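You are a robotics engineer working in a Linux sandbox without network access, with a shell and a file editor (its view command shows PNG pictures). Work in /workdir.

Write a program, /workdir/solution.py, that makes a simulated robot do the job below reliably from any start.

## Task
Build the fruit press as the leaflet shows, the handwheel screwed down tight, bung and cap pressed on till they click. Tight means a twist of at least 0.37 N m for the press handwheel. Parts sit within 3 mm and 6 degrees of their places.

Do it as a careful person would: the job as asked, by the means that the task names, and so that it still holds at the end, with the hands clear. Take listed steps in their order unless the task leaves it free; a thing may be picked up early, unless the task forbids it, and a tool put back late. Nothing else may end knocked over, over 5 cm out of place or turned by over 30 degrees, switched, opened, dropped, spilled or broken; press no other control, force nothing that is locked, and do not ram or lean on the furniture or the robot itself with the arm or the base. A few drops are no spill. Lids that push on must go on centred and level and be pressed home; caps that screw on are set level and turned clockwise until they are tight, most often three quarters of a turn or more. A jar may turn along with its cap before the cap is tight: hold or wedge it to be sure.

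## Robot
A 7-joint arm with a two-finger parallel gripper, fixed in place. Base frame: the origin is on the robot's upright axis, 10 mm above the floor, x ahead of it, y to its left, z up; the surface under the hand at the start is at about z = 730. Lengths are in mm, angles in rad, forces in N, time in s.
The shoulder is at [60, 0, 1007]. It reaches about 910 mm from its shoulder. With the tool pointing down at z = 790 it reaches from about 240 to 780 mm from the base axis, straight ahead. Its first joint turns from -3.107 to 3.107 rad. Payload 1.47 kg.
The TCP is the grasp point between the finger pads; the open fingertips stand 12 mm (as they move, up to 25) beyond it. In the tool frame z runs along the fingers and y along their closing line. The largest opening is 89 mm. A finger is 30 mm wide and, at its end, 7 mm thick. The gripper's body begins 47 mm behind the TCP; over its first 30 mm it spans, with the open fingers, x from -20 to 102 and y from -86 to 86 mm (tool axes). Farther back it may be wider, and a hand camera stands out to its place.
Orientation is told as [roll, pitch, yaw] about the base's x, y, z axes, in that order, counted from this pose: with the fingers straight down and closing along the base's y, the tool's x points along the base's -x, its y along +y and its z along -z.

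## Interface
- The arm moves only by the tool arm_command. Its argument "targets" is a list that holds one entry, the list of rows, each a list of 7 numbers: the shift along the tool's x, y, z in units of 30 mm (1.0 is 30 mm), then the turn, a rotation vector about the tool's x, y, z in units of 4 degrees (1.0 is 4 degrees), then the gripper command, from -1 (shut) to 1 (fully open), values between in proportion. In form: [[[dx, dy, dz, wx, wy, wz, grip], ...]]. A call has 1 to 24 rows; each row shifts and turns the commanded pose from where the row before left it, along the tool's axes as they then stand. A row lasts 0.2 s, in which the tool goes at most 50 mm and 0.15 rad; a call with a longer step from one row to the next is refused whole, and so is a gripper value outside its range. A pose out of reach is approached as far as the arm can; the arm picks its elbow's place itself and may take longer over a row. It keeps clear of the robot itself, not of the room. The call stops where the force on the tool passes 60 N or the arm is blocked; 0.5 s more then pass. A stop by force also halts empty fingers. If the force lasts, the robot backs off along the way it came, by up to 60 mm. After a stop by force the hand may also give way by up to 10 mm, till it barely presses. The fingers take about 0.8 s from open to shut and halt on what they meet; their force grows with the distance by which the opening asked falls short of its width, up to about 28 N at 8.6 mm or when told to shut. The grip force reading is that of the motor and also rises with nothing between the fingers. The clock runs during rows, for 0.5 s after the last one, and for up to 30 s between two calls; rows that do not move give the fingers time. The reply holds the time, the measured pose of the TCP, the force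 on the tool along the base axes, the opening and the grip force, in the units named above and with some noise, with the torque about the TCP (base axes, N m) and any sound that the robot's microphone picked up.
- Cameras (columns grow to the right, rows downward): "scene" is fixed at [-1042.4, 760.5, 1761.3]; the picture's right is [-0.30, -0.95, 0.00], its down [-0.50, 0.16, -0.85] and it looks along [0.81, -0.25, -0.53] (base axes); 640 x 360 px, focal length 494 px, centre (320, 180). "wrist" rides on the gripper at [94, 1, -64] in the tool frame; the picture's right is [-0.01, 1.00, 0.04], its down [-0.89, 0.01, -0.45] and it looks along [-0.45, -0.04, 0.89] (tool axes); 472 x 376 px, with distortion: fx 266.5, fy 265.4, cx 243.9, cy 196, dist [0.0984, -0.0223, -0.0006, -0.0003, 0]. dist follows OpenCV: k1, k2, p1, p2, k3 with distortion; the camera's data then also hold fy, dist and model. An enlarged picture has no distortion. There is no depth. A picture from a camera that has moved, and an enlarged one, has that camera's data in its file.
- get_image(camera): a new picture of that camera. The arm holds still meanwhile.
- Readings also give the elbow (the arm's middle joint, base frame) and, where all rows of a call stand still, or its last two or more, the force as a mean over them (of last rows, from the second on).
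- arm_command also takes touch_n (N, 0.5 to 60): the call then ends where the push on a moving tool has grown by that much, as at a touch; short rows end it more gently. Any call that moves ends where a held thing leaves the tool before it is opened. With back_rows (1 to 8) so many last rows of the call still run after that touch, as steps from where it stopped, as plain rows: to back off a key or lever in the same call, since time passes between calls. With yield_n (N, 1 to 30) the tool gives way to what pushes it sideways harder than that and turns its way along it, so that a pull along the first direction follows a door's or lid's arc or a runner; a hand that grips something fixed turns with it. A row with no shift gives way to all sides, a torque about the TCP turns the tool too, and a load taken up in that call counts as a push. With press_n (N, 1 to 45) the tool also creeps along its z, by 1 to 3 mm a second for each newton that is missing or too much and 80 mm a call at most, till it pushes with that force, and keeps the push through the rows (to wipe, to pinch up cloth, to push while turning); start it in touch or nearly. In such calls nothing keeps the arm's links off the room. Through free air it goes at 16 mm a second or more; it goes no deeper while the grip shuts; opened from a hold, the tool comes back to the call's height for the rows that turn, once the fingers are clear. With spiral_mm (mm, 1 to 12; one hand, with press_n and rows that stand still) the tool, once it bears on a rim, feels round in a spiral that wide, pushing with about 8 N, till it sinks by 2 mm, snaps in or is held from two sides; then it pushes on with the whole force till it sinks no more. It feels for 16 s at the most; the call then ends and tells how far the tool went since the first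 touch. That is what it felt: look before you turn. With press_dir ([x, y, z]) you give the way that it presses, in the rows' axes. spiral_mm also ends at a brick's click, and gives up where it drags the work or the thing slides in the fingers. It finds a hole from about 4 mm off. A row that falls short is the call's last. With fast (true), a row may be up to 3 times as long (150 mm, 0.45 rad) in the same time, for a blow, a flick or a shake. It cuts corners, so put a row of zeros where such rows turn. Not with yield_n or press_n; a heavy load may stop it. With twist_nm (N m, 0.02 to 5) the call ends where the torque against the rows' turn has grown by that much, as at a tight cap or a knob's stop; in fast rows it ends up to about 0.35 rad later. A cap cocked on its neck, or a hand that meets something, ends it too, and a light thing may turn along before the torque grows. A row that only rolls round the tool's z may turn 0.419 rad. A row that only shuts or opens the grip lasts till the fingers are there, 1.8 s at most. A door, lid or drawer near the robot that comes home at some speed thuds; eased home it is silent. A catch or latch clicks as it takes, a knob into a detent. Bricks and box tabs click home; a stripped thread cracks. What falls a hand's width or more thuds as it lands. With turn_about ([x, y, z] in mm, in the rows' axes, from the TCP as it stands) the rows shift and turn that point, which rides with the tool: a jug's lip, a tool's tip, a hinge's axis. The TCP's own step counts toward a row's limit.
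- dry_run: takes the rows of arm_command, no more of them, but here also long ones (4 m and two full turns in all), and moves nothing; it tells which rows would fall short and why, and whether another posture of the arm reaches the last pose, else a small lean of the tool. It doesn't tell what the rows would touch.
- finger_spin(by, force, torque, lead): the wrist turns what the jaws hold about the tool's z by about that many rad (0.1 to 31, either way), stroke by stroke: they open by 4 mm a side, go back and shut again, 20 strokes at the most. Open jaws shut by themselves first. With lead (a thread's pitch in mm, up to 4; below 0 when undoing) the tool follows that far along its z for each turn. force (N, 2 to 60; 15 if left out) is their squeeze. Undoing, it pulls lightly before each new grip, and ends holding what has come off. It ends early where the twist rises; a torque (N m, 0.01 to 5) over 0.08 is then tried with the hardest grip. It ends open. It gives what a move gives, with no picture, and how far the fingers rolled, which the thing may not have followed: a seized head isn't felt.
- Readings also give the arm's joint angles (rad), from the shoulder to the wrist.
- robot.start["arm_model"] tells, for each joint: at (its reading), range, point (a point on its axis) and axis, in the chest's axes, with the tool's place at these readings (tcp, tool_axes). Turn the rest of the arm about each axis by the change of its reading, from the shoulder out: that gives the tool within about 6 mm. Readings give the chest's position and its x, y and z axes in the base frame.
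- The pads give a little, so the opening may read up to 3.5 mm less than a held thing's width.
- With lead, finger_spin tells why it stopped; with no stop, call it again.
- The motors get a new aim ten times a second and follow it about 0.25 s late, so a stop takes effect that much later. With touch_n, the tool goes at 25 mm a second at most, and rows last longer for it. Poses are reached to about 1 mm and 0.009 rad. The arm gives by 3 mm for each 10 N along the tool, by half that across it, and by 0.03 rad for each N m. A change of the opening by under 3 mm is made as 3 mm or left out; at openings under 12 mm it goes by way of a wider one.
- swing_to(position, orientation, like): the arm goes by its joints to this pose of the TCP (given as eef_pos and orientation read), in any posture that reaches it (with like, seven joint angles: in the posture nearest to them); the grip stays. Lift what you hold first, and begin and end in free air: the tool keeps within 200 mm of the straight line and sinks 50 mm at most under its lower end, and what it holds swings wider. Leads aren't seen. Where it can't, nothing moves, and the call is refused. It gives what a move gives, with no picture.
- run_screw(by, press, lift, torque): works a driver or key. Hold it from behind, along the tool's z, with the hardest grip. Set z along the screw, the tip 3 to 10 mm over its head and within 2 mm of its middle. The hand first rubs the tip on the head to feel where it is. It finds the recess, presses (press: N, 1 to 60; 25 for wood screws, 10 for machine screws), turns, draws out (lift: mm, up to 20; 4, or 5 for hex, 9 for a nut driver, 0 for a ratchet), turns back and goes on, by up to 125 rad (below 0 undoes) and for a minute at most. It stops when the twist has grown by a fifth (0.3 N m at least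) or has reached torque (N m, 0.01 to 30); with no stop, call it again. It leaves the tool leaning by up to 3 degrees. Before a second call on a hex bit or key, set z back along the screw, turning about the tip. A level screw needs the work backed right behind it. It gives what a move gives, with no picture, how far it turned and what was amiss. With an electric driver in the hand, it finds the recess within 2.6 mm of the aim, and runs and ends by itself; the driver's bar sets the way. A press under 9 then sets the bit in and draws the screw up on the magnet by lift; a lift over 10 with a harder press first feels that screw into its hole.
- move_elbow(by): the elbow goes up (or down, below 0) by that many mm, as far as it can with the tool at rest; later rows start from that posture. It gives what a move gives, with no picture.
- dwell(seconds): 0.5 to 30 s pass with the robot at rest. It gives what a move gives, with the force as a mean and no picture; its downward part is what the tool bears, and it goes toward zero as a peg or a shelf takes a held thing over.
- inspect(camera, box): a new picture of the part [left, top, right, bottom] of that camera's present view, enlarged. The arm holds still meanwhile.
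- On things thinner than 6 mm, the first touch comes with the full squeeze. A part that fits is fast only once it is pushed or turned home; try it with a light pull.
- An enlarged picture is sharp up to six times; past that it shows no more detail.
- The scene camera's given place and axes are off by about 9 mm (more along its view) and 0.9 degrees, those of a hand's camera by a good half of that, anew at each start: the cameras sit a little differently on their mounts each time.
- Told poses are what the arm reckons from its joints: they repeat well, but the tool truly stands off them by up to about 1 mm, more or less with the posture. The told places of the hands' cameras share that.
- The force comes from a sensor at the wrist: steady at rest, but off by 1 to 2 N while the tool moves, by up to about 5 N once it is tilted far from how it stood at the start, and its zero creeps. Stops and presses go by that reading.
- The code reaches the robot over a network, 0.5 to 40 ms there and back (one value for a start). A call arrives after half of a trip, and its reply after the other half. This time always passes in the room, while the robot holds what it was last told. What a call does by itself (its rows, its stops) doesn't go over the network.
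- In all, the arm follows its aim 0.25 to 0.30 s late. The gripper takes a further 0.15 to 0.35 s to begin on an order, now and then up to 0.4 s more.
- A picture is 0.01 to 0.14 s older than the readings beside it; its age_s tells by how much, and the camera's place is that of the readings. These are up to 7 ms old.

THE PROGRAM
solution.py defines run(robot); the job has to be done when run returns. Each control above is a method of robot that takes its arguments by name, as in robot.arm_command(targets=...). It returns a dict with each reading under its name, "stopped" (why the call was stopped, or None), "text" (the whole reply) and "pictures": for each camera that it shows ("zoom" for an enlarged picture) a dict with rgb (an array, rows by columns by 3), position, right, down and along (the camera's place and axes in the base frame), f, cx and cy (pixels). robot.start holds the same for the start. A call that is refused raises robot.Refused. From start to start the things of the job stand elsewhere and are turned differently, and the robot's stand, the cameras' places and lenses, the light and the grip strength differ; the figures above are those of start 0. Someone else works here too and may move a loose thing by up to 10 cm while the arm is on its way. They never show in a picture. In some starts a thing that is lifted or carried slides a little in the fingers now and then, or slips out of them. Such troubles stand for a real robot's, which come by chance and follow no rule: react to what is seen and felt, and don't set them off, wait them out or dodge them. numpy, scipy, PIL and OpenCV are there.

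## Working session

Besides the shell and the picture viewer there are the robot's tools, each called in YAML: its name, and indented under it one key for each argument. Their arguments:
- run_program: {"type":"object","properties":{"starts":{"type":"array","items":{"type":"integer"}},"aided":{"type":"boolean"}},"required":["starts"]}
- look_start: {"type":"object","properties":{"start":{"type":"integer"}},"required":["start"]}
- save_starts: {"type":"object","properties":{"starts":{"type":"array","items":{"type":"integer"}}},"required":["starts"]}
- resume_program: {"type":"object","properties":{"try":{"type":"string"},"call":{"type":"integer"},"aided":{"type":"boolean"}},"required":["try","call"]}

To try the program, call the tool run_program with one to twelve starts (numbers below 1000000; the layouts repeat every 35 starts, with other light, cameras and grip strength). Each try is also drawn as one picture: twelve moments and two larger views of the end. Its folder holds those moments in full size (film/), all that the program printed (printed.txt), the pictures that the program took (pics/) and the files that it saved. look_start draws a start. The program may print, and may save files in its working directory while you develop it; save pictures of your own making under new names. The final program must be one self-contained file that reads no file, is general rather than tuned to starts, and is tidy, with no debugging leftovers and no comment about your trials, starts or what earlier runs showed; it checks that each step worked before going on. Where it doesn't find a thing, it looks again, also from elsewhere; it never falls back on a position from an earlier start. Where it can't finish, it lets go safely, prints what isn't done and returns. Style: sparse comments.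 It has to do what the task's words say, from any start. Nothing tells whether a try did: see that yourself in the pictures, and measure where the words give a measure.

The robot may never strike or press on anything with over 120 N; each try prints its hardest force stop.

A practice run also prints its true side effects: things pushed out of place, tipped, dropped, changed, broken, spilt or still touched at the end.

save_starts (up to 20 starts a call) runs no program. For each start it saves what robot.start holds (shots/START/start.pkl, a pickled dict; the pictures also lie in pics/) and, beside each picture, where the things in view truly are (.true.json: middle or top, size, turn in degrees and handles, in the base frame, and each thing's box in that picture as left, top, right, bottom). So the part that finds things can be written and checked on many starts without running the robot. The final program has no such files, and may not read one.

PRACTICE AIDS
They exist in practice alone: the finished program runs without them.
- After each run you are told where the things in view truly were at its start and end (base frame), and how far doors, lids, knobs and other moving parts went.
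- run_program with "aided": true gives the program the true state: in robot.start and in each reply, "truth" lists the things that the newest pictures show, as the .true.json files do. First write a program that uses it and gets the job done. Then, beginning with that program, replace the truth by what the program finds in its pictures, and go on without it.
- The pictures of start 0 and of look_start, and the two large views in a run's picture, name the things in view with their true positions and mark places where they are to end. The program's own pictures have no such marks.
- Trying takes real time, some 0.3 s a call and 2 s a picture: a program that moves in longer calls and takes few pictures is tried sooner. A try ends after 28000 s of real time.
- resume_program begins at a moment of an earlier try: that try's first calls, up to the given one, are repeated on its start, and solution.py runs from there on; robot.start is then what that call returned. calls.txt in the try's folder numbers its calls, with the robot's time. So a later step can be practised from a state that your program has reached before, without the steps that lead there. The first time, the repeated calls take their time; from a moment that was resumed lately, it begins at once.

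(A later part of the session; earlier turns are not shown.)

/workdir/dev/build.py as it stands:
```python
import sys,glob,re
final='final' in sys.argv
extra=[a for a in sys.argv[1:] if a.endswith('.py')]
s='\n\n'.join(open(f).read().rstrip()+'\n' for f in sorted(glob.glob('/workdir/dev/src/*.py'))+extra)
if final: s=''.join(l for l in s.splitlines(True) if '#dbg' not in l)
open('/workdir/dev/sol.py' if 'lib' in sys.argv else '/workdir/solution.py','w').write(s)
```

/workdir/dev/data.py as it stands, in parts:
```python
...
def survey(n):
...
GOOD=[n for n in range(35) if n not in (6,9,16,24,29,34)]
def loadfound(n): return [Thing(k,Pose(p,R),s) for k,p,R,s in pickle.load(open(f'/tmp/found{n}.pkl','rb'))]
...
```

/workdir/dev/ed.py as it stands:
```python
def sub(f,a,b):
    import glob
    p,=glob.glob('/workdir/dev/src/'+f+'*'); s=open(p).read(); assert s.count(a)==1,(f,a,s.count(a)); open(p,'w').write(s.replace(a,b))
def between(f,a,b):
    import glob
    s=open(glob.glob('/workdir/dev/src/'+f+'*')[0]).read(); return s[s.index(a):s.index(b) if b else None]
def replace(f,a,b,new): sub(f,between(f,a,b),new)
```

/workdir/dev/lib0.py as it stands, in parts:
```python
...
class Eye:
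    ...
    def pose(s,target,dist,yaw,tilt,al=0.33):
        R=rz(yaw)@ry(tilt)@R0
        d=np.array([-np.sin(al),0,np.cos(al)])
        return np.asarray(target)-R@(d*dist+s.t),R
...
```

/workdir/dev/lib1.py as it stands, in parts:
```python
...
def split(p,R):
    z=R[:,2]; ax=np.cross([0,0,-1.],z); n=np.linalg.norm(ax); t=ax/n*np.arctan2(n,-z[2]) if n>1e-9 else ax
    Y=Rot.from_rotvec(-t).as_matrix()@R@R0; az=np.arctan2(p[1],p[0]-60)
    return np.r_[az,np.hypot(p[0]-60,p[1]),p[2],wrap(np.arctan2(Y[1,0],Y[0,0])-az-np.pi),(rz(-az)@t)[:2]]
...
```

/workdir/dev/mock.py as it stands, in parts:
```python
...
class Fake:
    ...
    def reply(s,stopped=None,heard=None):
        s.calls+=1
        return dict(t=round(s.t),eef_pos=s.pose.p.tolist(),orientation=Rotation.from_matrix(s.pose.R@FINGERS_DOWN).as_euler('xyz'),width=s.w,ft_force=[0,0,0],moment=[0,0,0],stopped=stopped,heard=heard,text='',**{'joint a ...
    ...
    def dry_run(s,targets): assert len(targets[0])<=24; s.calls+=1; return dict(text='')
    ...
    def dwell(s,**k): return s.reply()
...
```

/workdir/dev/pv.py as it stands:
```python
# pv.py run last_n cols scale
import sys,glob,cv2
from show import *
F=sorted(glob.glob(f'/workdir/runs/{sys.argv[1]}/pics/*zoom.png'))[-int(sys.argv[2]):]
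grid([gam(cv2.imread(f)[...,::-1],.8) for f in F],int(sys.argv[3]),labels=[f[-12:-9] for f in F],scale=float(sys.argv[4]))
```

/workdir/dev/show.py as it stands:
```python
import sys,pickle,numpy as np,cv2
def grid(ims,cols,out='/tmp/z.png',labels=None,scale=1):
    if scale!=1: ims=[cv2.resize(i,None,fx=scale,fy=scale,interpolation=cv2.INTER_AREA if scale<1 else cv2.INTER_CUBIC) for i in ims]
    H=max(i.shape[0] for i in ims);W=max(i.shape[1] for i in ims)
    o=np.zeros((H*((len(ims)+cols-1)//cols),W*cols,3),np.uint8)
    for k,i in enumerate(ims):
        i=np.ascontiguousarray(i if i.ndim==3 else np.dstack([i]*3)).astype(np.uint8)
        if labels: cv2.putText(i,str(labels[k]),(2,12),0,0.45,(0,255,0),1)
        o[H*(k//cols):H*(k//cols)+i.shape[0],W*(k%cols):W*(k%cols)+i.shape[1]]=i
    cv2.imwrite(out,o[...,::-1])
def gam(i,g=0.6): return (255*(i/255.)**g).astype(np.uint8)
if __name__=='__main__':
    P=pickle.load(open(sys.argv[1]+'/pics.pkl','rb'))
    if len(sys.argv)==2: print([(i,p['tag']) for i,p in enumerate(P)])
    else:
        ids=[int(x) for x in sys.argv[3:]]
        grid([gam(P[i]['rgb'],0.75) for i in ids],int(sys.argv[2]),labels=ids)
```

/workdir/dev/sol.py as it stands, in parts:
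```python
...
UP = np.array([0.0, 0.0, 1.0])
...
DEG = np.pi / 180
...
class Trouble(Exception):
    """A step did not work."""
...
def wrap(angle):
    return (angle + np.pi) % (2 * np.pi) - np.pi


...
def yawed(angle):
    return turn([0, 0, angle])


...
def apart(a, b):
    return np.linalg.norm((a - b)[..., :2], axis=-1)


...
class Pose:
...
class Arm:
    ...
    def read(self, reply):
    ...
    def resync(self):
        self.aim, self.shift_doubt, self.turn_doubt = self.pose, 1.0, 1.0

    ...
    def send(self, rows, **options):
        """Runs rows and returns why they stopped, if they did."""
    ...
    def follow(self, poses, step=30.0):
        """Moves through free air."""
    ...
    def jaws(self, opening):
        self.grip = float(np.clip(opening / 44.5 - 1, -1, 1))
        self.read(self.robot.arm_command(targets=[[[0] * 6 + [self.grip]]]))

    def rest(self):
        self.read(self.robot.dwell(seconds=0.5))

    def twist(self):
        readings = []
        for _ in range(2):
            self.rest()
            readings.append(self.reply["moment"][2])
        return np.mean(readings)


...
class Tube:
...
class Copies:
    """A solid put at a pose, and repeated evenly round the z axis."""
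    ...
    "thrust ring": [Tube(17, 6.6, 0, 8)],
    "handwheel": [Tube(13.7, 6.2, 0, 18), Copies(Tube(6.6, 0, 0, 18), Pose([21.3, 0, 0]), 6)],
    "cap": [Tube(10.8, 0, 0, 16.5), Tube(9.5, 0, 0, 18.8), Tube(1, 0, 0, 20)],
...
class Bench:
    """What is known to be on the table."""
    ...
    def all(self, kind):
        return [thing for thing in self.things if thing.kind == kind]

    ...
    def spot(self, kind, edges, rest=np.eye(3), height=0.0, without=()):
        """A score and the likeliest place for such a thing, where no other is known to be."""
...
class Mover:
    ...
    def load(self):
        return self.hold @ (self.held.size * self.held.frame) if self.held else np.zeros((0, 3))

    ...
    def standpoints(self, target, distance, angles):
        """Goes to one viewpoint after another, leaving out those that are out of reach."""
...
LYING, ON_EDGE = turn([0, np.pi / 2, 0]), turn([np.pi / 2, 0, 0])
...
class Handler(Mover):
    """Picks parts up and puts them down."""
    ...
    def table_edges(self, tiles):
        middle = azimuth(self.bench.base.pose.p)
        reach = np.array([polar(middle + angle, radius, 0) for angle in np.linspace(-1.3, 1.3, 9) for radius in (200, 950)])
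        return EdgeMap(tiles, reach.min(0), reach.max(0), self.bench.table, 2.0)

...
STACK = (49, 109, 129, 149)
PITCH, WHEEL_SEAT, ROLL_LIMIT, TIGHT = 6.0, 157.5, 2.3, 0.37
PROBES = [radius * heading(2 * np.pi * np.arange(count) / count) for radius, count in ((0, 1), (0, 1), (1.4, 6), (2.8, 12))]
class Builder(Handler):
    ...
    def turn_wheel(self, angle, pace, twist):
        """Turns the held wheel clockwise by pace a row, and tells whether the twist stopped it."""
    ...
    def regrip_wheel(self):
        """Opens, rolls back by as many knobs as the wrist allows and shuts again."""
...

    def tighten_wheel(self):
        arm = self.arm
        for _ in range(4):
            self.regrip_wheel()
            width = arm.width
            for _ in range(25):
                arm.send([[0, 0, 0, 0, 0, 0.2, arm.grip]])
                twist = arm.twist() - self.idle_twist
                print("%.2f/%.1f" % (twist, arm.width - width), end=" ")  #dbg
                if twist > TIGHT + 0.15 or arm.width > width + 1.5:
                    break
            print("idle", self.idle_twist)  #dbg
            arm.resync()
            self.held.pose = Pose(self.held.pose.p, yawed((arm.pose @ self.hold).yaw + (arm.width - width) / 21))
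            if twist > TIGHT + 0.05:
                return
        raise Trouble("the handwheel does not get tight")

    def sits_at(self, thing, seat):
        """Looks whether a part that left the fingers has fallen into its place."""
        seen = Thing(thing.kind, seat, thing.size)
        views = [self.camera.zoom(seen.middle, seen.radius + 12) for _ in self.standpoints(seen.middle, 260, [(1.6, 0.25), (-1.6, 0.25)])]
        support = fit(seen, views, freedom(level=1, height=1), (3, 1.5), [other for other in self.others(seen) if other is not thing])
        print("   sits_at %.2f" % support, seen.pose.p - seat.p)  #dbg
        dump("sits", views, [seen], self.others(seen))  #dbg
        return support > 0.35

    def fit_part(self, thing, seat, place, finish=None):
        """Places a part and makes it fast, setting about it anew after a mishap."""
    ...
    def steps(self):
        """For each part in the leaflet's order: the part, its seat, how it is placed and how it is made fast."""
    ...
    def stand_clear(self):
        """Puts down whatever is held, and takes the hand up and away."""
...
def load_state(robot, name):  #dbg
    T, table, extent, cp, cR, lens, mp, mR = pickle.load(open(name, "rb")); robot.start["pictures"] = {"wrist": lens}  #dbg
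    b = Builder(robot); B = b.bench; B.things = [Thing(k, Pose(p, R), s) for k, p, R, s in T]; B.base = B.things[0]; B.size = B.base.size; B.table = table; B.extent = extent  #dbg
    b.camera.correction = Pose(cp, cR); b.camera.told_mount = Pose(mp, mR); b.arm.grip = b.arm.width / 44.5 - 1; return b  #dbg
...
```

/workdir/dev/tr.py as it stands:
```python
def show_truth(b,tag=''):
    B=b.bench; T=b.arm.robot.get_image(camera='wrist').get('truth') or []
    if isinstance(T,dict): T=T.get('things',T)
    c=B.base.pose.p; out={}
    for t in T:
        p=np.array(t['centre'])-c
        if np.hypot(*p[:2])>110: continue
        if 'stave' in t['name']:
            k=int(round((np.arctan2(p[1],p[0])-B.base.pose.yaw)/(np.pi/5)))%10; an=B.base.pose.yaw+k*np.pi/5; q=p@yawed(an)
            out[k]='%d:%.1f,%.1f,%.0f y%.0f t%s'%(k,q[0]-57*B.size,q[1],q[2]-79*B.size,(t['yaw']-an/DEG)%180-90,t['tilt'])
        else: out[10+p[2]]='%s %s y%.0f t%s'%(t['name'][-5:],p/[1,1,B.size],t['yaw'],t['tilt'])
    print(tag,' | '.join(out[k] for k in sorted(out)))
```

```bash
cd /workdir && cat > /tmp/p.py <<'E'
import sys; sys.path.insert(0,'/workdir/dev')
from ed import *
sub('d_','''    "handwheel": [Tube(13.7, 6.2, 0, 18), Copies(Tube(6.6, 0, 0, 18), Pose([21.3, 0, 0]), 6)],''','''    "handwheel": [Tube(14.6, 6.3, 2, 17), *[Copies(knob, Pose([21.5, 0, 0]), 6) for knob in
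                                            (Tube(6.6, 0, 2.6, 15.4), Tube(4.4, 0, 0, 18))]],''')
E
python3 /tmp/p.py; python3 dev/build.py lib; cat > dev/det.py <<'E'
import sys; sys.path.insert(0,'/workdir/dev')
from data import *
import time
cv2.setNumThreads(1)
kinds=sys.argv[1].split(',')
for n in list(map(int,sys.argv[2:])) or GOOD:
    wide,zoom,tiles,c,z=survey(n); T=loadfound(n); B=Bench(); B.table=z; B.base=T[0]; B.size=T[0].size; B.things=T
    h=Handler.__new__(Handler); h.bench=B; E=h.table_edges(tiles); out=[]
    for t in T:
        if t.kind in kinds:
            rest=LYING if t.kind=='bung' else np.eye(3)
            s,f=B.spot(t.kind,E,rest,0,[t]); s2,_=B.spot(t.kind,E,rest,0,[]); s3,_=B.spot(t.kind,E,rest,0,[u for u in T[3:] if u.kind!=t.kind])
            out.append('%s %.2f d%.1f false %.2f %.2f'%(t.kind,s,apart(f.middle,t.middle),s2,s3))
    print(n,*out,flush=True)
E
(OMP_NUM_THREADS=1 python3 dev/det.py handwheel,bung > /tmp/det.txt 2>&1 &)
cat > dev/e16.py <<'E'
def run(robot):
    import os
    n=os.getcwd().split('start')[-1].split('_')[0]
    b=load_state(robot,f'/workdir/runs/042_start{n}/s17.pkl'); a=b.arm; B=b.bench; w=B.all('handwheel')[0]
    def readings(n):
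        r=[]
        for _ in range(n): a.rest(); r.append(a.reply['ft_force']+a.reply['moment'])
        r=np.array(r)*[1,1,1,100,100,100]
        return '%s sd %s'%(r.mean(0),r.std(0))
    def sd(wheel):
        seat=b.seat(WHEEL_SEAT).p[2]
        for _ in range(22):
            if a.reply["joint angles"][6] > ROLL_LIMIT - 0.4: b.regrip_wheel()
            room = ROLL_LIMIT - a.reply["joint angles"][6]
            free = (wheel.pose.p[2] - seat - 1.) / (PITCH * wheel.size) * 2 * np.pi
            stiff = b.turn_wheel(min(free, room), 0.14, 0.2) if free > 0.2 else b.turn_wheel(.3, 0.02, 0.1)
            print(readings(6))
            if stiff: return
    def tw():
        p0=a.pose; w0=a.width
        for k in range(10):
            a.send([[0,0,0,0,0,.25,a.grip]])
            print('%.1f'%(wrap(p0.yaw-a.pose.yaw)/DEG),readings(8),'%.1f'%(a.width-w0))
        for _ in range(4): b.camera.zoom(b.seat(110).p,70)
        a.resync()
    b.tighten_wheel=tw; b.screw_down=sd
    print(readings(6))
    b.fit_part(w,b.seat(184),b.start_wheel,b.screw_wheel)
    print(' '*3000)
E
python3 dev/build.py dev/tr.py dev/e16.py && python3 -c "import solution"
```

```text
(no output)
```

resume_program:
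  try: "042_start13"
  call: 683

```text
start 13: the program ran to its end; ended at 1277 s after 296 calls; force stops 0; side effects: the hand isn't clear of press handle; picture: runs/044_start13/film.png
truly, at the start (base frame, mm): oak stave middle [378.0, 535.0, 787.0], turned -173.0 degrees; oak stave middle [383.0, 496.0, 787.0], turned -173.0 degrees; oak stave middle [387.0, 456.0, 787.0], turned -173.0 degrees; oak stave middle [392.0, 417.0, 787.0], turned -173.0 degrees; oak stave middle [396.0, 378.0, 787.0], turned -173.0 degrees; oak stave middle [438.0, 542.0, 787.0], turned -173.0 degrees; oak stave middle [442.0, 503.0, 787.0], turned -173.0 degrees; oak stave middle [447.0, 463.0, 787.0], turned -173.0 degrees; oak stave middle [451.0, 424.0, 787.0], turned -173.0 degrees; oak stave middle [456.0, 385.0, 787.0], turned -173.0 degrees; basket hoop middle [413.0, -104.0, 749.0], turned -37.0 degrees; drain grid middle [448.0, -242.0, 747.0], turned -27.0 degrees; pressing plate middle [624.0, 16.0, 768.0], turned -157.0 degrees; pressing block middle [547.0, -350.0, 749.0], turned 138.0 degrees; pressing block middle [308.0, 572.0, 749.0], turned -45.0 degrees; thrust ring middle [340.0, 163.0, 743.0], turned 10.0 degrees
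truly, at the end (base frame, mm): oak stave middle [510.0, 201.0, 814.0], turned -113.0 degrees; oak stave middle [565.0, 233.0, 814.0], turned 175.0 degrees; oak stave middle [612.0, 191.0, 814.0], turned -78.0 degrees; oak stave middle [587.0, 133.0, 814.0], turned -150.0 degrees; oak stave middle [532.0, 226.0, 814.0], turned -149.0 degrees; oak stave middle [595.0, 220.0, 814.0], turned 139.0 degrees; oak stave middle [609.0, 158.0, 814.0], turned -114.0 degrees; oak stave middle [555.0, 126.0, 814.0], turned 175.0 degrees; oak stave middle [508.0, 168.0, 814.0], turned -79.0 degrees; basket hoop middle [560.0, 180.0, 849.0], turned -25.0 degrees; pressing plate middle [559.0, 180.0, 815.0], turned -146.0 degrees; pressing block middle [560.0, 180.0, 871.0], turned 50.0 degrees; pressing block middle [559.0, 179.0, 852.0], turned 56.0 degrees; thrust ring middle [559.0, 180.0, 884.0], turned -13.0 degrees; press handwheel middle [560.0, 180.0, 896.0], turned -21.0 degrees; spindle cap middle [482.0, 308.0, 748.0], turned 166.0 degrees
```

```bash
cd /workdir && grep -v "^ *$" runs/044_start13/printed.txt | tr -s ' ' | grep -v "plan\|regrip" | cut -c1-110
```

```text
[-0.5 0.6 0.3 -7. -6. -1.2] sd [0. 0. 0.1 1. 0.6 0.4]
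 check handwheel 0.51 [-5.9 3.3 0.4] yaw 0.0 tilt 0.0 s 0.999
 grip w 0.0 of 47.1 [ 0.1 -0.5 0.5] [-0.6 0.5 0.4]
handwheel: the fingers did not close on the handwheel
 look_for handwheel ['0.17'] [511.5 -65. 748.1] [-66.8 31.6 8.5]
 check handwheel 0.54 [ 0.1 -0.3 -0. ] yaw 0.1 tilt 0.0 s 1.000
 grip w 47.9 of 47.1 [-0.2 0.2 0.2] [-0.7 0.6 0.4]
 hold 0.55 foot [ 0.2 0.1 -0.1] turn [ 0. 0.2 -0. ] s 1.000
 base 0.58 [ 0.4 -0.3 0.1] -0.00
 probe [0. 0. 0.] False [-0.3 0. -4.1] [-0.7 0.5 -0.8]
 turn 86 179.0 [-0. -0.6 0.2] [ 3. -0.3 1.1] 0.03
 felt [ 0.3 -0. -1.5] 177.4
 check handwheel 0.56 [-0.8 -0.5 0.2] yaw 0.4 tilt 0.0 s 1.005
 grip w 47.9 of 47.1 [-0.1 0.3 0.2] [-0.2 0.6 0.2]
 turn 218 173.8 [-0.2 -0.1 -0.4] [-1.3 0.7 2.4] -0.01
[ -1.1 0.3 2.6 6.2 -19. -3.8] sd [0.3 0.2 0.2 1.3 2.3 1.3]
 turn 240 169.8 [-0.3 -0.2 -0. ] [-1.6 -1.8 1.7] 0.03
[-1.7 -1.8 1.8 -6.2 -6.3 2. ] sd [0.1 0. 0.1 0.4 1.1 0. ]
 turn 240 165.8 [-0.5 -1.1 0.6] [-3.3 -1.7 2.6] 0.03
[ -3.4 -1.6 2.5 -26.5 11.8 2.7] sd [0.1 0.1 0.1 1.3 0.7 0.5]
 turn 239 161.8 [-0.1 -0.1 0.2] [-3.8 -1. 1.7] 0.03
[ -3.7 -0.9 1.6 -23.2 12. 3. ] sd [0.1 0. 0.1 0.7 0.8 0. ]
 turn 193 158.6 [-0.5 -0.1 -0.1] [-1.2 0.2 1.3] 0.03
[ -0.1 0.7 2.7 -11.2 3.7 -1.5] sd [ 2. 0.8 1.8 20.1 41.4 2.4]
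 turn 17 158.3 [-0.3 -0.3 -0.5] [3. 1.8 0.3] 0.02
[ 0.4 0.6 1. -10.3 26.5 0.5] sd [ 1.8 0.5 0.8 15.5 49.7 2.4]
 turn 17 158.0 [-0.6 -0.1 -0.8] [-2.3 0.1 2.2] 0.01
[ 0. 0.5 0.8 -4.3 -0.7 -1.2] sd [ 1.8 0.5 0.8 4.7 51.5 2.1]
 turn 17 157.7 [-0.1 -0.6 -0.6] [2.2 2.2 0.2] 0.0
[ -0.3 0.4 1. -10.7 9.8 -1.5] sd [ 1.7 1. 1. 31.1 44.5 2.5]
 turn 17 157.4 [-0.4 -0.9 -0.9] [ 2.2 1.6 -0.1] 0.01
[-0.3 0.5 1. -7.5 0.2 -0.5] sd [ 2. 0.7 0.9 13.1 43.2 2.4]
 turn 17 157.1 [-0.5 -0.7 -1.4] [-3.9 -2.4 -0.1] -0.01
[ 0.5 0.1 0.4 -7.8 25.8 -0.7] sd [ 1.7 0.7 0.6 7.5 49.5 1.7]
 turn 17 156.9 [-0.8 -0.7 -1.9] [2. 0.9 0. ] -0.02
[-0.5 0.4 0.9 -8.3 -8.8 -0.3] sd [ 1.6 0.3 0.7 10.9 41.1 2.1]
 turn 17 156.6 [-0.8 -0.7 -1.9] [-1.7 -1.4 2.2] -0.01
[ -3.4 -2.2 2.8 -11.5 4.5 -0.8] sd [ 1.3 0.5 1.3 6.9 20.7 2.9]
 STOPPED 1179.5 stopped in row 11: the torque grew by the amount asked; the commanded pose is now the meas [55
 turn 10 156.4 [-0.8 -0.6 -2. ] [1.6 0.3 0.2] 0.01
[ 0. 0.4 0.8 -5.2 4.8 -0.5] sd [ 1. 0.4 0.6 12.5 29.2 6.1]
0.8 [ 0.3 0.4 0.7 -3.1 6. 4.5] sd [ 1. 0.3 0.6 12.6 26.1 6. ] 0.0
1.8 [ 0.1 0.3 0.7 -1.9 10.4 3.6] sd [ 1.1 0.3 0.7 6.3 30.1 8.9] 0.0
2.7 [-0.2 0.2 0.8 -2.4 0.6 3. ] sd [ 0.3 0.2 0.6 2.1 38.5 9.4] 0.0
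3.6 [-0.2 0.3 0.6 -4.1 -3.1 5.9] sd [ 1.2 0.4 0.7 8.3 25.6 8.3] 0.0
4.4 [ 0.8 0.4 0.1 -3.9 10.4 0. ] sd [ 0.6 0.2 0.2 6.6 25. 7.2] 0.0
5.4 [-0.3 0.2 0.3 -2.4 -6.2 15.2] sd [ 1.1 0.3 0.5 5.4 30.8 4.8] 0.0
6.4 [-0.2 0.3 0.2 -5.9 -2.2 23.1] sd [ 1.1 0.3 0.6 12. 23.4 16. ] 0.0
7.1 [ -0.5 0.2 0.4 -14.5 0.3 22.9] sd [ 1.2 0.4 0.7 10. 21.1 10.1] 0.0
8.1 [ 0.2 0. 0.2 -11.6 -2.1 16.5] sd [ 0.8 0.5 0.5 30.4 15. 17.8] 0.0
9.3 [-0.2 0.1 0.5 -7.4 3.9 20.6] sd [ 1. 0.5 0.5 10.7 22. 12.1] 0.0
```

```bash
cd /workdir; cat > dev/e16.py <<'E'
def run(robot):
    import os
    n=os.getcwd().split('start')[-1].split('_')[0]
    b=load_state(robot,f'/workdir/runs/042_start{n}/s17.pkl'); a=b.arm; B=b.bench; w=B.all('handwheel')[0]
    def readings(tag,n=6):
        r=[];q=[]
        for _ in range(n): a.rest(); r.append(a.reply['ft_force']+a.reply['moment']); q.append(a.reply['joint angles'])
        r=np.array(r)*[1,1,1,100,100,100]
        print(tag,'%s sd %s'%(r.mean(0),r.std(0)),np.ptp(q,axis=0)*1000); return r.std(0)[4]
    def sd(wheel):
        seat=b.seat(WHEEL_SEAT).p[2]
        for _ in range(22):
            if a.reply["joint angles"][6] > ROLL_LIMIT - 0.6: b.regrip_wheel()
            room = ROLL_LIMIT - a.reply["joint angles"][6]
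            free = (wheel.pose.p[2] - seat - 5.) / (PITCH * wheel.size) * 2 * np.pi
            stiff = b.turn_wheel(min(free, room), 0.14, 0.2) if free > 0.2 else b.turn_wheel(.5, 0.04, 0.1)
            if free<.2 and readings('')>10 or stiff: return
    def tw():
        print(a.reply['joint angles']); print(robot.dry_run(targets=[[[0]*7]]).keys())
        for _ in range(3): b.camera.zoom(b.seat(150).p,50)
        wd=a.width; a.jaws(wd+12); readings('open')
        for _ in range(3): b.camera.zoom(b.seat(150).p,50)
        a.jaws(wd-3); readings('light'); a.jaws(wd+12)
        a.follow([a.aim+6*UP],3); a.jaws(0); readings('high'); a.jaws(wd+12)
        a.follow([a.aim+-6*UP],3); a.jaws(0); readings('low')
        a.follow([a.aim+2*UP],3); readings('pull')
        a.jaws(wd+12); a.follow([a.aim+30*UP],8)
        h=b.held; b.held=None
        for _ in b.standpoints(b.seat(155).p,190,[(1.57,1.05)]): b.camera.zoom(b.seat(150).p,35)
        b.held=h
    b.tighten_wheel=tw; b.screw_down=sd
    b.fit_part(w,b.seat(184),b.start_wheel,b.screw_wheel)
    print(' '*3000)
E
python3 dev/build.py dev/tr.py dev/e16.py && python3 -c "import solution"; cat /tmp/det.txt
```

```text
0 handwheel 0.11 d0.0 false 0.01 0.02 bung 0.11 d0.8 false 0.02 0.06
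1 handwheel 0.09 d0.6 false 0.01 0.02 bung 0.07 d0.6 false 0.02 0.04
2 handwheel 0.11 d0.9 false 0.01 0.02 bung 0.17 d0.1 false 0.02 0.07
3 handwheel 0.12 d0.5 false 0.01 0.02 bung 0.13 d0.1 false 0.03 0.05
4 handwheel 0.13 d0.1 false 0.01 0.02 bung 0.12 d0.2 false 0.05 0.06
5 handwheel 0.07 d0.4 false 0.01 0.02 bung 0.11 d0.5 false 0.04 0.07
7 handwheel 0.09 d0.3 false 0.01 0.02 bung 0.12 d0.2 false 0.04 0.07
8 handwheel 0.11 d0.2 false 0.01 0.02 bung 0.08 d0.6 false 0.03 0.06
10 handwheel 0.07 d0.1 false 0.01 0.02 bung 0.12 d0.0 false 0.03 0.07
11 handwheel 0.09 d0.3 false 0.01 0.02 bung 0.11 d0.2 false 0.04 0.09
12 handwheel 0.11 d1.0 false 0.01 0.02 bung 0.12 d0.2 false 0.05 0.07
13 handwheel 0.15 d0.4 false 0.01 0.02 bung 0.15 d0.0 false 0.03 0.08
14 handwheel 0.13 d20.3 false 0.01 0.02 bung 0.14 d0.1 false 0.03 0.09
15 handwheel 0.08 d0.1 false 0.01 0.02 bung 0.06 d1.8 false 0.04 0.07
17 handwheel 0.12 d0.1 false 0.01 0.02 bung 0.08 d0.4 false 0.03 0.08
18 handwheel 0.13 d0.1 false 0.01 0.02 bung 0.08 d8.4 false 0.03 0.05
19 handwheel 0.10 d0.4 false 0.01 0.02 bung 0.10 d0.4 false 0.03 0.09
20 handwheel 0.11 d0.4 false 0.01 0.03 bung 0.10 d0.4 false 0.04 0.07
21 handwheel 0.08 d0.2 false 0.01 0.02 bung 0.07 d0.7 false 0.04 0.11
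22 handwheel 0.10 d1.8 false 0.01 0.02 bung 0.12 d0.6 false 0.03 0.07
23 handwheel 0.09 d0.1 false 0.01 0.02 bung 0.14 d0.4 false 0.02 0.08
25 handwheel 0.09 d0.4 false 0.01 0.02 bung 0.08 d0.7 false 0.04 0.07
26 handwheel 0.11 d0.3 false 0.01 0.02 bung 0.10 d0.1 false 0.04 0.07
27 handwheel 0.14 d0.4 false 0.01 0.02 bung 0.10 d0.4 false 0.03 0.06
28 handwheel 0.12 d0.2 false 0.01 0.02 bung 0.10 d0.1 false 0.04 0.06
30 handwheel 0.09 d0.2 false 0.01 0.02 bung 0.09 d0.5 false 0.04 0.10
31 handwheel 0.13 d0.3 false 0.01 0.02 bung 0.12 d0.2 false 0.04 0.08
32 handwheel 0.12 d0.1 false 0.01 0.02 bung 0.12 d0.6 false 0.03 0.06
33 handwheel 0.08 d0.5 false 0.01 0.02 bung 0.10 d0.6 false 0.03 0.07
```

resume_program:
  try: "042_start13"
  call: 683

```text
start 13: the program ran to its end; ended at 1177 s after 206 calls; force stops 0; side effects: none; picture: runs/045_start13/film.png
truly, at the start (base frame, mm): oak stave middle [378.0, 535.0, 787.0], turned -173.0 degrees; oak stave middle [383.0, 496.0, 787.0], turned -173.0 degrees; oak stave middle [387.0, 456.0, 787.0], turned -173.0 degrees; oak stave middle [392.0, 417.0, 787.0], turned -173.0 degrees; oak stave middle [396.0, 378.0, 787.0], turned -173.0 degrees; oak stave middle [438.0, 542.0, 787.0], turned -173.0 degrees; oak stave middle [442.0, 503.0, 787.0], turned -173.0 degrees; oak stave middle [447.0, 463.0, 787.0], turned -173.0 degrees; oak stave middle [451.0, 424.0, 787.0], turned -173.0 degrees; oak stave middle [456.0, 385.0, 787.0], turned -173.0 degrees; basket hoop middle [413.0, -104.0, 749.0], turned -37.0 degrees; drain grid middle [448.0, -242.0, 747.0], turned -27.0 degrees; pressing plate middle [624.0, 16.0, 768.0], turned -157.0 degrees; pressing block middle [547.0, -350.0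, 749.0], turned 138.0 degrees; pressing block middle [308.0, 572.0, 749.0], turned -45.0 degrees; thrust ring middle [340.0, 163.0, 743.0], turned 10.0 degrees
truly, at the end (base frame, mm): oak stave middle [510.0, 199.0, 814.0], turned -111.0 degrees; oak stave middle [563.0, 233.0, 814.0], turned 177.0 degrees; oak stave middle [612.0, 194.0, 814.0], turned -76.0 degrees; oak stave middle [589.0, 135.0, 814.0], turned -148.0 degrees; oak stave middle [527.0, 139.0, 814.0], turned 140.0 degrees; oak stave middle [531.0, 225.0, 814.0], turned -147.0 degrees; oak stave middle [594.0, 222.0, 814.0], turned 141.0 degrees; oak stave middle [610.0, 161.0, 814.0], turned -111.0 degrees; oak stave middle [557.0, 127.0, 814.0], turned 177.0 degrees; oak stave middle [509.0, 166.0, 814.0], turned -77.0 degrees; basket hoop middle [561.0, 181.0, 849.0], turned -23.0 degrees; pressing plate middle [559.0, 180.0, 815.0], turned -143.0 degrees; pressing block middle [561.0, 181.0, 871.0], turned 55.0 degrees; pressing block middle [559.0, 180.0, 852.0], turned 60.0 degrees; thrust ring middle [560.0, 180.0, 884.0], turned -8.0 degrees; press handwheel middle [560.0, 180.0, 898.0], turned 126.0 degrees
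```

```bash
cd /workdir && grep -v "^ *$" runs/045_start13/printed.txt | tr -s ' ' | awk '/felt/{p=1} p' | grep -v "plan\|regrip" | cut -c1-130; python3 dev/pv.py 045_start13 2 2 1.3
```

```text
 felt [-0.2 -0.3 -1.4] 177.7
 check handwheel 0.55 [-0.8 -0.3 0.2] yaw 0.2 tilt 0.0 s 1.003
 grip w 47.9 of 47.1 [0.1 0.3 0.1] [-0.1 0.5 0.3]
 turn 218 174.1 [-0.7 -0.5 0. ] [-1. 0.3 2.5] -0.02
 turn 239 170.1 [-0.1 -0.6 0.3] [-1.6 0.5 2.6] -0.01
 turn 241 166.1 [-0.7 -1.2 -0.2] [-2.2 -1.8 1.9] 0.02
 turn 196 162.8 [-0.2 -0.5 -0. ] [-0.2 0.4 0.6] -0.01
 turn 28 162.4 [-0.3 -0.7 0.2] [-1.2 0.3 2.4] 0.02
 [-0.8 0.5 2.6 -6.3 -3.5 1. ] sd [0.1 0.1 0. 1.2 1.3 0. ] [0. 0. 0. 0. 0. 0. 0.]
 turn 29 161.9 [-0.3 -0.4 0.5] [-2.9 -2.3 2.8] 0.02
 [ -3. -2.3 2.6 -24.5 12.2 2.2] sd [0. 0.1 0.1 1.4 0.7 0.4] [0. 0. 0. 0. 0. 0. 0.]
 turn 28 161.4 [-0.3 -0.4 0.5] [-4. -2.7 2.2] 0.04
 [-3.9 -2.7 2.1 -3. -1.7 0. ] sd [0.1 0.1 0. 1.4 0.9 1.2] [2. 0. 0. 0. 2. 2. 2.]
 turn 29 160.9 [-0.3 -0.3 0.5] [-2.3 -1.5 1.3] 0.03
 [ -2.3 -1.5 1.3 -24.8 9.8 1.8] sd [0.1 0.1 0.1 0.9 2. 0.7] [0. 0. 0. 2. 0. 2. 0.]
 turn 29 160.4 [-0.3 -0.2 0.5] [-2. -1.7 1.1] 0.03
 [ -2.1 -1.8 1.1 -25.3 9.5 2.2] sd [0. 0.1 0.1 1.2 0.5 0.4] [0. 0. 0. 0. 0. 0. 0.]
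 turn 28 160.0 [-0.3 -0.1 0.5] [-3.2 -2.4 2.5] 0.03
 [-3.3 -2.6 2.5 -6.2 2. 2. ] sd [0. 0.1 0.1 1.3 0. 0. ] [0. 0. 0. 0. 0. 2. 0.]
 turn 28 159.5 [-0.3 -0.3 0.6] [-3.5 -2.7 2.5] 0.03
 [-3.4 -2.7 2.6 -3. -0.7 2.8] sd [0.1 0. 0.1 0.8 1.8 0.4] [0. 0. 0. 2. 0. 0. 2.]
 turn 29 159.0 [-0.3 -0.3 0.6] [-0.2 -1.7 0.2] 0.0
 [-2.3 -2.6 1. -9.2 -0.8 0. ] sd [ 2. 0.9 1. 19.8 32.6 2.5] [0. 0. 0. 1. 1. 2. 0.]
[0.326, 0.251, 0.019, 1.873, -0.002, 1.016, 1.281]
dict_keys(['stopped', 'text', 'every row is in reach', 'pictures'])
open [ 0. 0.6 -0.2 -8.2 2.7 -0.5] sd [0.1 0.1 0.1 1.1 0.9 0.5] [0. 0. 0. 0. 0. 0. 0.]
light [-3.4 -2.6 0.8 -7.8 10.7 0. ] sd [ 1.2 0.6 0.6 7.7 19.6 1.7] [0. 2. 0. 1. 2. 4. 2.]
high [ -3.5 -2.6 0.5 6. -23.5 1. ] sd [ 1.2 0.3 0.9 10.5 25. 2.2] [2. 2. 0. 3. 1. 4. 2.]
low [ -1.6 -2.1 0.6 -11.3 8.3 -0.7] sd [ 2. 0.9 0.7 22.9 38.2 1.8] [1. 4. 0. 3. 4. 4. 2.]
pull [ -1.5 -0.2 -1.3 -14.3 16.2 -0.7] sd [ 2. 0.9 1.6 20.2 33.5 2.1] [1. 0. 0. 2. 0. 0. 0.]
```

View /tmp/z.png

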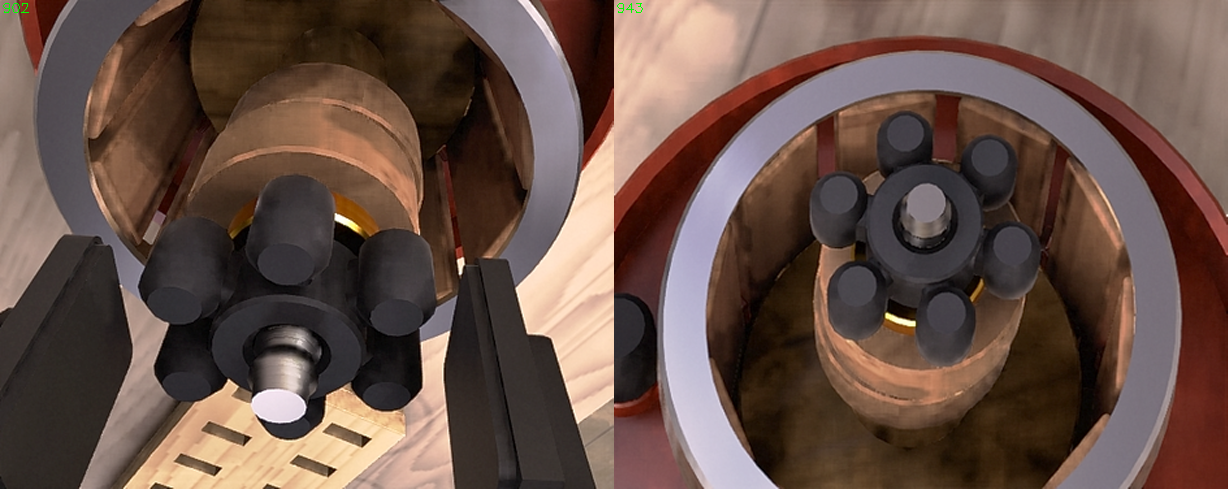

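```bash
cd /workdir && cat > /tmp/j.py <<'E'
import glob,cv2,numpy as np,json,sys
F=sorted(glob.glob('runs/045_start13/pics/*zoom.png'))[-7:-1]
for grp in (F[:3],F[3:]):
    I=[cv2.imread(f,0) for f in grp]; print([ (json.load(open(f[:-4]+'.json')).get('age_s')) for f in grp],I[0].shape)
    for i in I[1:]:
        fl=cv2.calcOpticalFlowFarneback(I[0],i,None,.5,3,25,5,7,1.5,0)
        print({k:np.median(fl[y-8:y+8,x-8:x+8].reshape(-1,2),0).round(2).tolist() for k,(x,y) in dict(spindle=(213,312),block=(230,90),hoopL=(45,90),hoopR=(425,60),table=(440,185),finger=(375,210)).items()})
E
python3 /tmp/j.py; tail -75 runs/045_start13/calls.txt | grep insp
```

```text
[0.042, 0.029, 0.039] (376, 472)
{'spindle': [-0.03999999910593033, 0.0], 'block': [0.0, 0.0], 'hoopL': [0.0, -0.029999999329447746], 'hoopR': [0.05999999865889549, 0.03999999910593033], 'table': [-0.10000000149011612, 0.2199999988079071], 'finger': [0.019999999552965164, 0.019999999552965164]}
{'spindle': [-0.0, -0.029999999329447746], 'block': [0.019999999552965164, 0.03999999910593033], 'hoopL': [0.0, 0.0], 'hoopR': [0.05999999865889549, 0.20000000298023224], 'table': [0.23999999463558197, -0.05999999865889549], 'finger': [0.07000000029802322, 0.1599999964237213]}
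[0.03, 0.03, 0.05] (376, 472)
{'spindle': [-0.029999999329447746, 0.009999999776482582], 'block': [-0.05000000074505806, -0.0], 'hoopL': [-0.0, -0.009999999776482582], 'hoopR': [0.019999999552965164, -0.009999999776482582], 'table': [-0.07999999821186066, 0.05000000074505806], 'finger': [-0.009999999776482582, -0.019999999552965164]}
{'spindle': [0.019999999552965164, 0.009999999776482582], 'block': [-0.11999999731779099, 0.03999999910593033], 'hoopL': [0.0, 0.0], 'hoopR': [-0.009999999776482582, -0.029999999329447746], 'table': [-0.05999999865889549, 0.10000000149011612], 'finger': [0.009999999776482582, 0.019999999552965164]}
835 1118.8 s inspect
836 1118.9 s inspect
837 1118.9 s inspect
845 1126.0 s inspect
846 1126.0 s inspect
847 1126.0 s inspect
887 1175.1 s inspect
```

```bash
cd /workdir; cat > /tmp/p.py <<'E'
import sys; sys.path.insert(0,'/workdir/dev')
from ed import *
replace('b_','    def rest(self):',None,'''    def twist(self):
        """A cautious estimate of the torque about the upright."""
        readings = [self.reply["moment"][2]] + [self.read(self.robot.dwell(seconds=0.5))["moment"][2] for _ in range(3)]
        print(readings, end="")  #dbg
        return np.mean(readings) - np.std(readings) / 2
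''')
replace('i_','    def tighten_wheel(','    def sits_at(','''    def tighten_wheel(self):
        """Turns on by as much as the twist lacks, in few steps so that the base has no time to creep."""
        arm = self.arm
        for _ in range(3):
            width, twist = arm.width, 0.0
            for _ in range(8):
                degrees = np.clip((TIGHT + 0.27 - twist) / TWIST_PER_DEGREE, 1, 3)
                arm.send([[0, 0, 0, 0, 0, float(degrees / 4), arm.grip]])
                twist = arm.twist() - self.idle_twist
                print("%.2f/%.1f" % (twist, arm.width - width))  #dbg
                if twist > TIGHT + 0.13 or arm.width > width + 1.5:
                    break
            arm.resync()
            self.held.pose = Pose(self.held.pose.p, yawed((arm.pose @ self.hold).yaw + (arm.width - width) / 21))
            if twist > TIGHT + 0.05:
                return
            self.regrip_wheel()
        raise Trouble("the handwheel does not get tight")

''')
sub('i_','PITCH, WHEEL_SEAT, ROLL_LIMIT, TIGHT = 6.0, 157.5, 2.3, 0.37','PITCH, WHEEL_SEAT, ROLL_LIMIT, TIGHT, TWIST_PER_DEGREE = 6.0, 157.0, 2.3, 0.37, 0.15')
E
python3 /tmp/p.py; cat > dev/e16.py <<'E'
def run(robot):
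    import os
    n=os.getcwd().split('start')[-1].split('_')[0]
    b=load_state(robot,f'/workdir/runs/042_start{n}/s17.pkl'); a=b.arm; B=b.bench
    for st in list(b.steps())[17:]: b.fit_part(*st)
    b.stand_clear()
    print(' '*3000)
E
python3 dev/build.py dev/e16.py && python3 -c "import solution"
```

```text
(no output)
```

resume_program:
  try: "042_start13"
  call: 683

```text
start 13: the program ran to its end; ended at 1695 s after 682 calls; force stops 0; side effects: none; picture: runs/046_start13/film.png
truly, at the start (base frame, mm): oak stave middle [378.0, 535.0, 787.0], turned -173.0 degrees; oak stave middle [383.0, 496.0, 787.0], turned -173.0 degrees; oak stave middle [387.0, 456.0, 787.0], turned -173.0 degrees; oak stave middle [392.0, 417.0, 787.0], turned -173.0 degrees; oak stave middle [396.0, 378.0, 787.0], turned -173.0 degrees; oak stave middle [438.0, 542.0, 787.0], turned -173.0 degrees; oak stave middle [442.0, 503.0, 787.0], turned -173.0 degrees; oak stave middle [447.0, 463.0, 787.0], turned -173.0 degrees; oak stave middle [451.0, 424.0, 787.0], turned -173.0 degrees; oak stave middle [456.0, 385.0, 787.0], turned -173.0 degrees; basket hoop middle [413.0, -104.0, 749.0], turned -37.0 degrees; drain grid middle [448.0, -242.0, 747.0], turned -27.0 degrees; pressing plate middle [624.0, 16.0, 768.0], turned -157.0 degrees; pressing block middle [547.0, -350.0, 749.0], turned 138.0 degrees; pressing block middle [308.0, 572.0, 749.0], turned -45.0 degrees; thrust ring middle [340.0, 163.0, 743.0], turned 10.0 degrees
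truly, at the end (base frame, mm): oak stave middle [576.0, 129.0, 814.0], turned 16.0 degrees; oak stave middle [517.0, 151.0, 814.0], turned -56.0 degrees; oak stave middle [519.0, 214.0, 814.0], turned 51.0 degrees; oak stave middle [580.0, 231.0, 814.0], turned -21.0 degrees; oak stave middle [614.0, 179.0, 814.0], turned -93.0 degrees; oak stave middle [543.0, 130.0, 814.0], turned -20.0 degrees; oak stave middle [508.0, 182.0, 814.0], turned -92.0 degrees; oak stave middle [547.0, 232.0, 814.0], turned 15.0 degrees; oak stave middle [606.0, 210.0, 814.0], turned -57.0 degrees; oak stave middle [604.0, 148.0, 814.0], turned 50.0 degrees; basket hoop middle [561.0, 181.0, 849.0], turned 104.0 degrees; pressing plate middle [562.0, 180.0, 815.0], turned -17.0 degrees; pressing block middle [560.0, 180.0, 871.0], turned 180.0 degrees; pressing block middle [562.0, 180.0, 852.0], turned -175.0 degrees; thrust ring middle [561.0, 180.0, 884.0], turned 116.0 degrees; press handwheel middle [561.0, 181.0, 896.0], turned 106.0 degrees
```

```bash
cd /workdir && grep -v "^ *$" runs/046_start13/printed.txt | tr -s ' ' | awk '/STOPPED/{p=1} p' | grep -v "plan" | cut -c1-130
```

```text
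 STOPPED 1097.0 stopped in row 24: the torque grew by the amount asked; the commanded pose is now the meas [560.7 179.7 913.6] ['f
 turn 81 156.5 [ 0. -0.3 -0.3] [ 1.2 -0.2 0. ] -0.08
[0.26, 0.05, 0.1, 0.2]0.12/0.0
[0.38, 0.48, 0.21, 0.12]0.24/0.0
[0.63, 0.56, -0.14, 0.33]0.20/0.0
[0.6, 0.46, 0.18, 0.25]0.30/0.0
[0.33, 0.1, 0.07, 0.48]0.17/0.0
[0.48, 0.34, 0.45, -0.25]0.12/0.0
[0.32, 0.14, 0.16, 0.05]0.13/0.0
[0.49, 0.08, 0.32, 0.19]0.20/0.0
[-0.01, -0.01, -0.01, 0.0] regrip 0.8 [ 0.3 -0.3 -0. ] [0. 0.5 0.4]
[0.41, 0.14, 0.21, 0.37]0.24/0.0
[0.5, 0.35, 0.23, 0.1]0.23/0.0
[0.39, 0.18, 0.32, 0.18]0.23/0.0
[0.4, 0.31, 0.31, -0.02]0.18/0.0
[0.51, 0.23, 0.33, 0.22]0.27/0.0
[0.26, 0.21, 0.17, 0.17]0.19/0.0
[0.41, 0.26, 0.3, 0.3]0.30/0.0
[0.49, 0.4, 0.31, 0.22]0.31/0.0
[0.0, -0.01, -0.01, -0.01] regrip 0.8 [-0.6 0.1 0.2] [-2.2 -0.2 1.1]
[0.44, 0.35, 0.31, 0.29]0.33/0.0
[0.45, 0.26, 0.3, 0.25]0.28/0.0
[0.49, 0.28, 0.35, 0.32]0.33/0.0
[0.39, 0.42, 0.25, 0.32]0.32/0.0
[0.46, 0.3, 0.27, 0.23]0.28/0.0
[0.55, 0.5, 0.18, 0.35]0.33/0.0
[0.4, 0.29, 0.32, 0.41]0.34/0.0
[0.52, 0.43, 0.21, 0.33]0.32/0.0
[-0.01, -0.01, -0.01, -0.01] regrip 0.8 [0.2 0.1 0.5] [-0.2 0.4 1.5]
handwheel: the handwheel does not get tight
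 felt [-0.1 -0.4 -0.1] 156.3
 check handwheel 0.52 [-0.3 -0.4 0.2] yaw 0.5 tilt 0.0 s 1.006
 grip w 47.9 of 47.1 [-0.2 0.1 0.5] [-0.2 0.6 0.6]
[-0.01, -0.02, -0.01, -0.02] regrip 0.8 [ 0.1 0.4 -0.1] [-0.2 0.6 0.5]
 STOPPED 1242.4 stopped in row 2: the torque grew by the amount asked; the commanded pose is now the measu [560.6 180.3 913.6] ['f
 turn 0 156.3 [ 0.1 0.3 -0.2] [1.9 1.1 0.3] -0.17
[0.52, 0.35, 0.19, 0.22]0.27/0.0
[0.55, 0.49, 0.19, 0.13]0.27/0.0
[0.1, 0.06, 0.27, 0.36]0.15/0.0
[0.45, 0.44, 0.43, 0.4]0.44/0.0
[0.37, 0.11, 0.03, 0.25]0.14/0.0
[0.39, 0.05, 0.24, 0.4]0.22/0.0
[0.47, 0.02, 0.43, 0.29]0.23/0.0
[0.56, 0.35, 0.36, 0.17]0.31/0.0
[-0.02, -0.02, -0.02, -0.02] regrip 0.8 [-0.1 0.1 -0.3] [-0.4 0.3 0.6]
[0.53, 0.4, 0.35, 0.31]0.38/0.0
[0.38, 0.16, 0.06, 0.03]0.11/0.0
[0.49, 0.45, 0.42, 0.3]0.40/0.0
[0.4, 0.29, 0.22, 0.29]0.29/0.0
[0.42, 0.3, 0.03, 0.11]0.16/0.0
[0.44, 0.25, 0.26, 0.23]0.27/0.0
[0.47, 0.29, 0.26, 0.27]0.30/0.0
[0.18, 0.12, 0.06, 0.14]0.12/0.0
[-0.02, -0.02, -0.02, -0.02] regrip 0.8 [-0.1 0.1 -0.4] [1.4 1.4 0.7]
[0.46, 0.28, 0.21, 0.23]0.27/0.0
[0.42, 0.31, 0.16, 0.18]0.23/0.0
[0.41, 0.32, 0.28, 0.2]0.28/0.0
[0.53, 0.36, 0.22, 0.25]0.30/0.0
[0.42, 0.39, 0.26, 0.23]0.30/0.0
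[0.46, 0.25, 0.38, 0.39]0.35/0.0
[0.38, 0.12, 0.29, 0.13]0.20/0.0
[0.5, 0.27, 0.12, 0.34]0.26/0.0
[-0.03, -0.03, -0.03, -0.03] regrip 0.8 [-0. -0.5 -0.3] [-0.2 0.1 1. ]
handwheel: the handwheel does not get tight
 felt [ 0. -0.5 0.2] 156.5
 check handwheel 0.53 [-0.9 -0.3 0.2] yaw 0.5 tilt 0.0 s 1.005
 grip w 47.9 of 47.1 [-0.3 0.5 0.6] [0. 0.2 0.4]
[-0.03, -0.03, -0.03, -0.03] regrip 0.8 [-0. -0.3 -0.5] [-0.4 0. 0.8]
 STOPPED 1390.0 stopped in row 2: the torque grew by the amount asked; the commanded pose is now the measu [560.4 179.7 913.4] ['f
 turn 0 156.5 [-0.2 -0.3 -0.6] [-0.4 -0.2 2.1] -0.17
[0.44, 0.23, 0.4, 0.39]0.35/0.0
[0.51, 0.46, 0.18, 0.2]0.29/0.0
[0.2, 0.04, 0.27, 0.3]0.18/0.0
[0.38, 0.48, 0.45, 0.05]0.28/0.0
[0.58, 0.52, 0.25, 0.28]0.37/0.0
[0.53, 0.36, 0.14, 0.07]0.21/0.0
[0.53, 0.5, 0.28, 0.05]0.27/0.0
[0.47, 0.4, 0.4, 0.36]0.42/0.0
[-0.03, -0.03, -0.03, -0.03] regrip 0.8 [ 0.7 -0.2 0.4] [1.1 1.3 0.4]
[0.46, 0.16, 0.08, 0.07]0.14/0.0
[0.43, 0.19, -0.03, 0.0]0.09/0.0
[0.37, 0.12, 0.08, 0.26]0.18/0.0
[0.37, 0.1, 0.05, 0.19]0.15/0.0
[0.35, 0.35, 0.32, 0.3]0.35/0.0
[0.53, 0.41, 0.29, 0.18]0.32/0.0
[0.38, 0.2, 0.27, 0.27]0.28/0.0
[0.3, 0.18, 0.28, 0.19]0.24/0.0
[-0.03, -0.03, -0.03, -0.03] regrip 0.8 [-0.4 -0. -0.2] [-2.1 -1.4 1.1]
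[0.35, 0.24, 0.19, 0.23]0.25/0.0
[0.37, 0.15, 0.19, 0.18]0.21/0.0
[0.34, 0.34, 0.21, 0.24]0.28/0.0
[0.32, 0.31, 0.22, 0.22]0.27/0.0
[0.43, 0.32, 0.19, 0.19]0.26/0.0
[0.47, 0.2, 0.17, 0.13]0.21/0.0
[0.31, 0.37, 0.37, 0.31]0.35/0.0
[0.42, 0.34, 0.25, 0.1]0.25/0.0
[-0.03, -0.02, -0.03, -0.03] regrip 0.8 [ 0.3 0.3 -0. ] [1.1 1. 0.5]
handwheel: the handwheel does not get tight
 felt [-0.1 0.2 -0.1] 156.4
 check handwheel 0.53 [-0.2 0.4 0.2] yaw 0.5 tilt 0.0 s 1.005
 grip w 47.9 of 47.1 [ 0.2 0.5 -0.3] [ 1.3 -1. 0.9]
[-0.04, -0.04, -0.04, -0.03] regrip 0.8 [ 0.1 0.5 -0. ] [0.9 0.5 0.4]
 STOPPED 1537.8 stopped in row 2: the torque grew by the amount asked; the commanded pose is now the measu [560.5 180.4 913.8] ['f
 turn 0 156.4 [-0. 0.6 -0.1] [2.5 1.5 0.4] -0.17
[0.49, 0.33, 0.32, 0.07]0.27/0.0
[0.48, 0.32, 0.4, 0.17]0.32/0.0
[0.13, 0.17, 0.35, 0.14]0.19/0.0
[0.44, 0.29, 0.14, 0.32]0.28/0.0
[0.47, 0.25, -0.01, 0.34]0.21/0.0
[0.37, 0.14, 0.1, 0.03]0.14/0.0
[0.24, 0.23, 0.4, 0.38]0.31/0.0
[0.4, 0.36, 0.17, 0.0]0.19/0.0
[-0.02, -0.04, -0.03, -0.03] regrip 0.8 [-0.3 0.4 0.5] [1.1 1. 1.2]
[0.54, 0.4, 0.26, 0.33]0.36/0.0
[0.37, 0.27, 0.3, 0.26]0.31/0.0
[0.29, 0.13, 0.04, 0.22]0.16/0.0
[0.33, 0.38, 0.3, 0.35]0.36/0.0
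[0.15, 0.27, 0.18, 0.02]0.14/0.0
[0.4, 0.26, 0.09, 0.13]0.19/0.0
[0.39, 0.25, -0.02, 0.28]0.18/0.0
[0.4, 0.2, 0.35, 0.16]0.26/0.0
[-0.04, -0.04, -0.03, -0.04] regrip 0.8 [-0.6 -0.9 -0.8] [-2.1 -1.5 1.2]
[0.43, 0.33, 0.21, 0.14]0.26/0.0
[0.5, 0.33, 0.27, 0.27]0.34/0.0
[0.37, 0.34, 0.23, 0.26]0.31/0.0
[0.44, 0.29, 0.36, 0.25]0.34/0.0
[0.41, 0.28, 0.37, 0.24]0.33/0.0
[0.38, 0.22, 0.13, 0.21]0.23/0.0
[0.29, 0.25, 0.19, 0.3]0.28/0.0
[0.44, 0.38, 0.39, 0.37]0.42/0.0
 check cap 0.55 [ 0.3 0.1 -0.3] yaw 0.0 tilt 0.0 s 0.993
 grip w 20.5 of 20.0 [0.3 0.3 0.5] [-0.1 -0. 0.3]
 hold 0.55 foot [-0.1 0. -1. ] turn [ 0. -0. 0.] s 0.990
 base 0.51 [1. 0.4 0.1] 0.01
 started [-0.2 -0.3 -4.8] heard snap 1673.6
[-0.6 -0.3 -8.9] [ 0.7 -0. 11.8]
 top 196.1 15 [-0.7 0.1 -2.1] top 196.1
 untwist [0.175, 0.216, 0.19, 1.789, -0.049, 1.14, 0.033]
```

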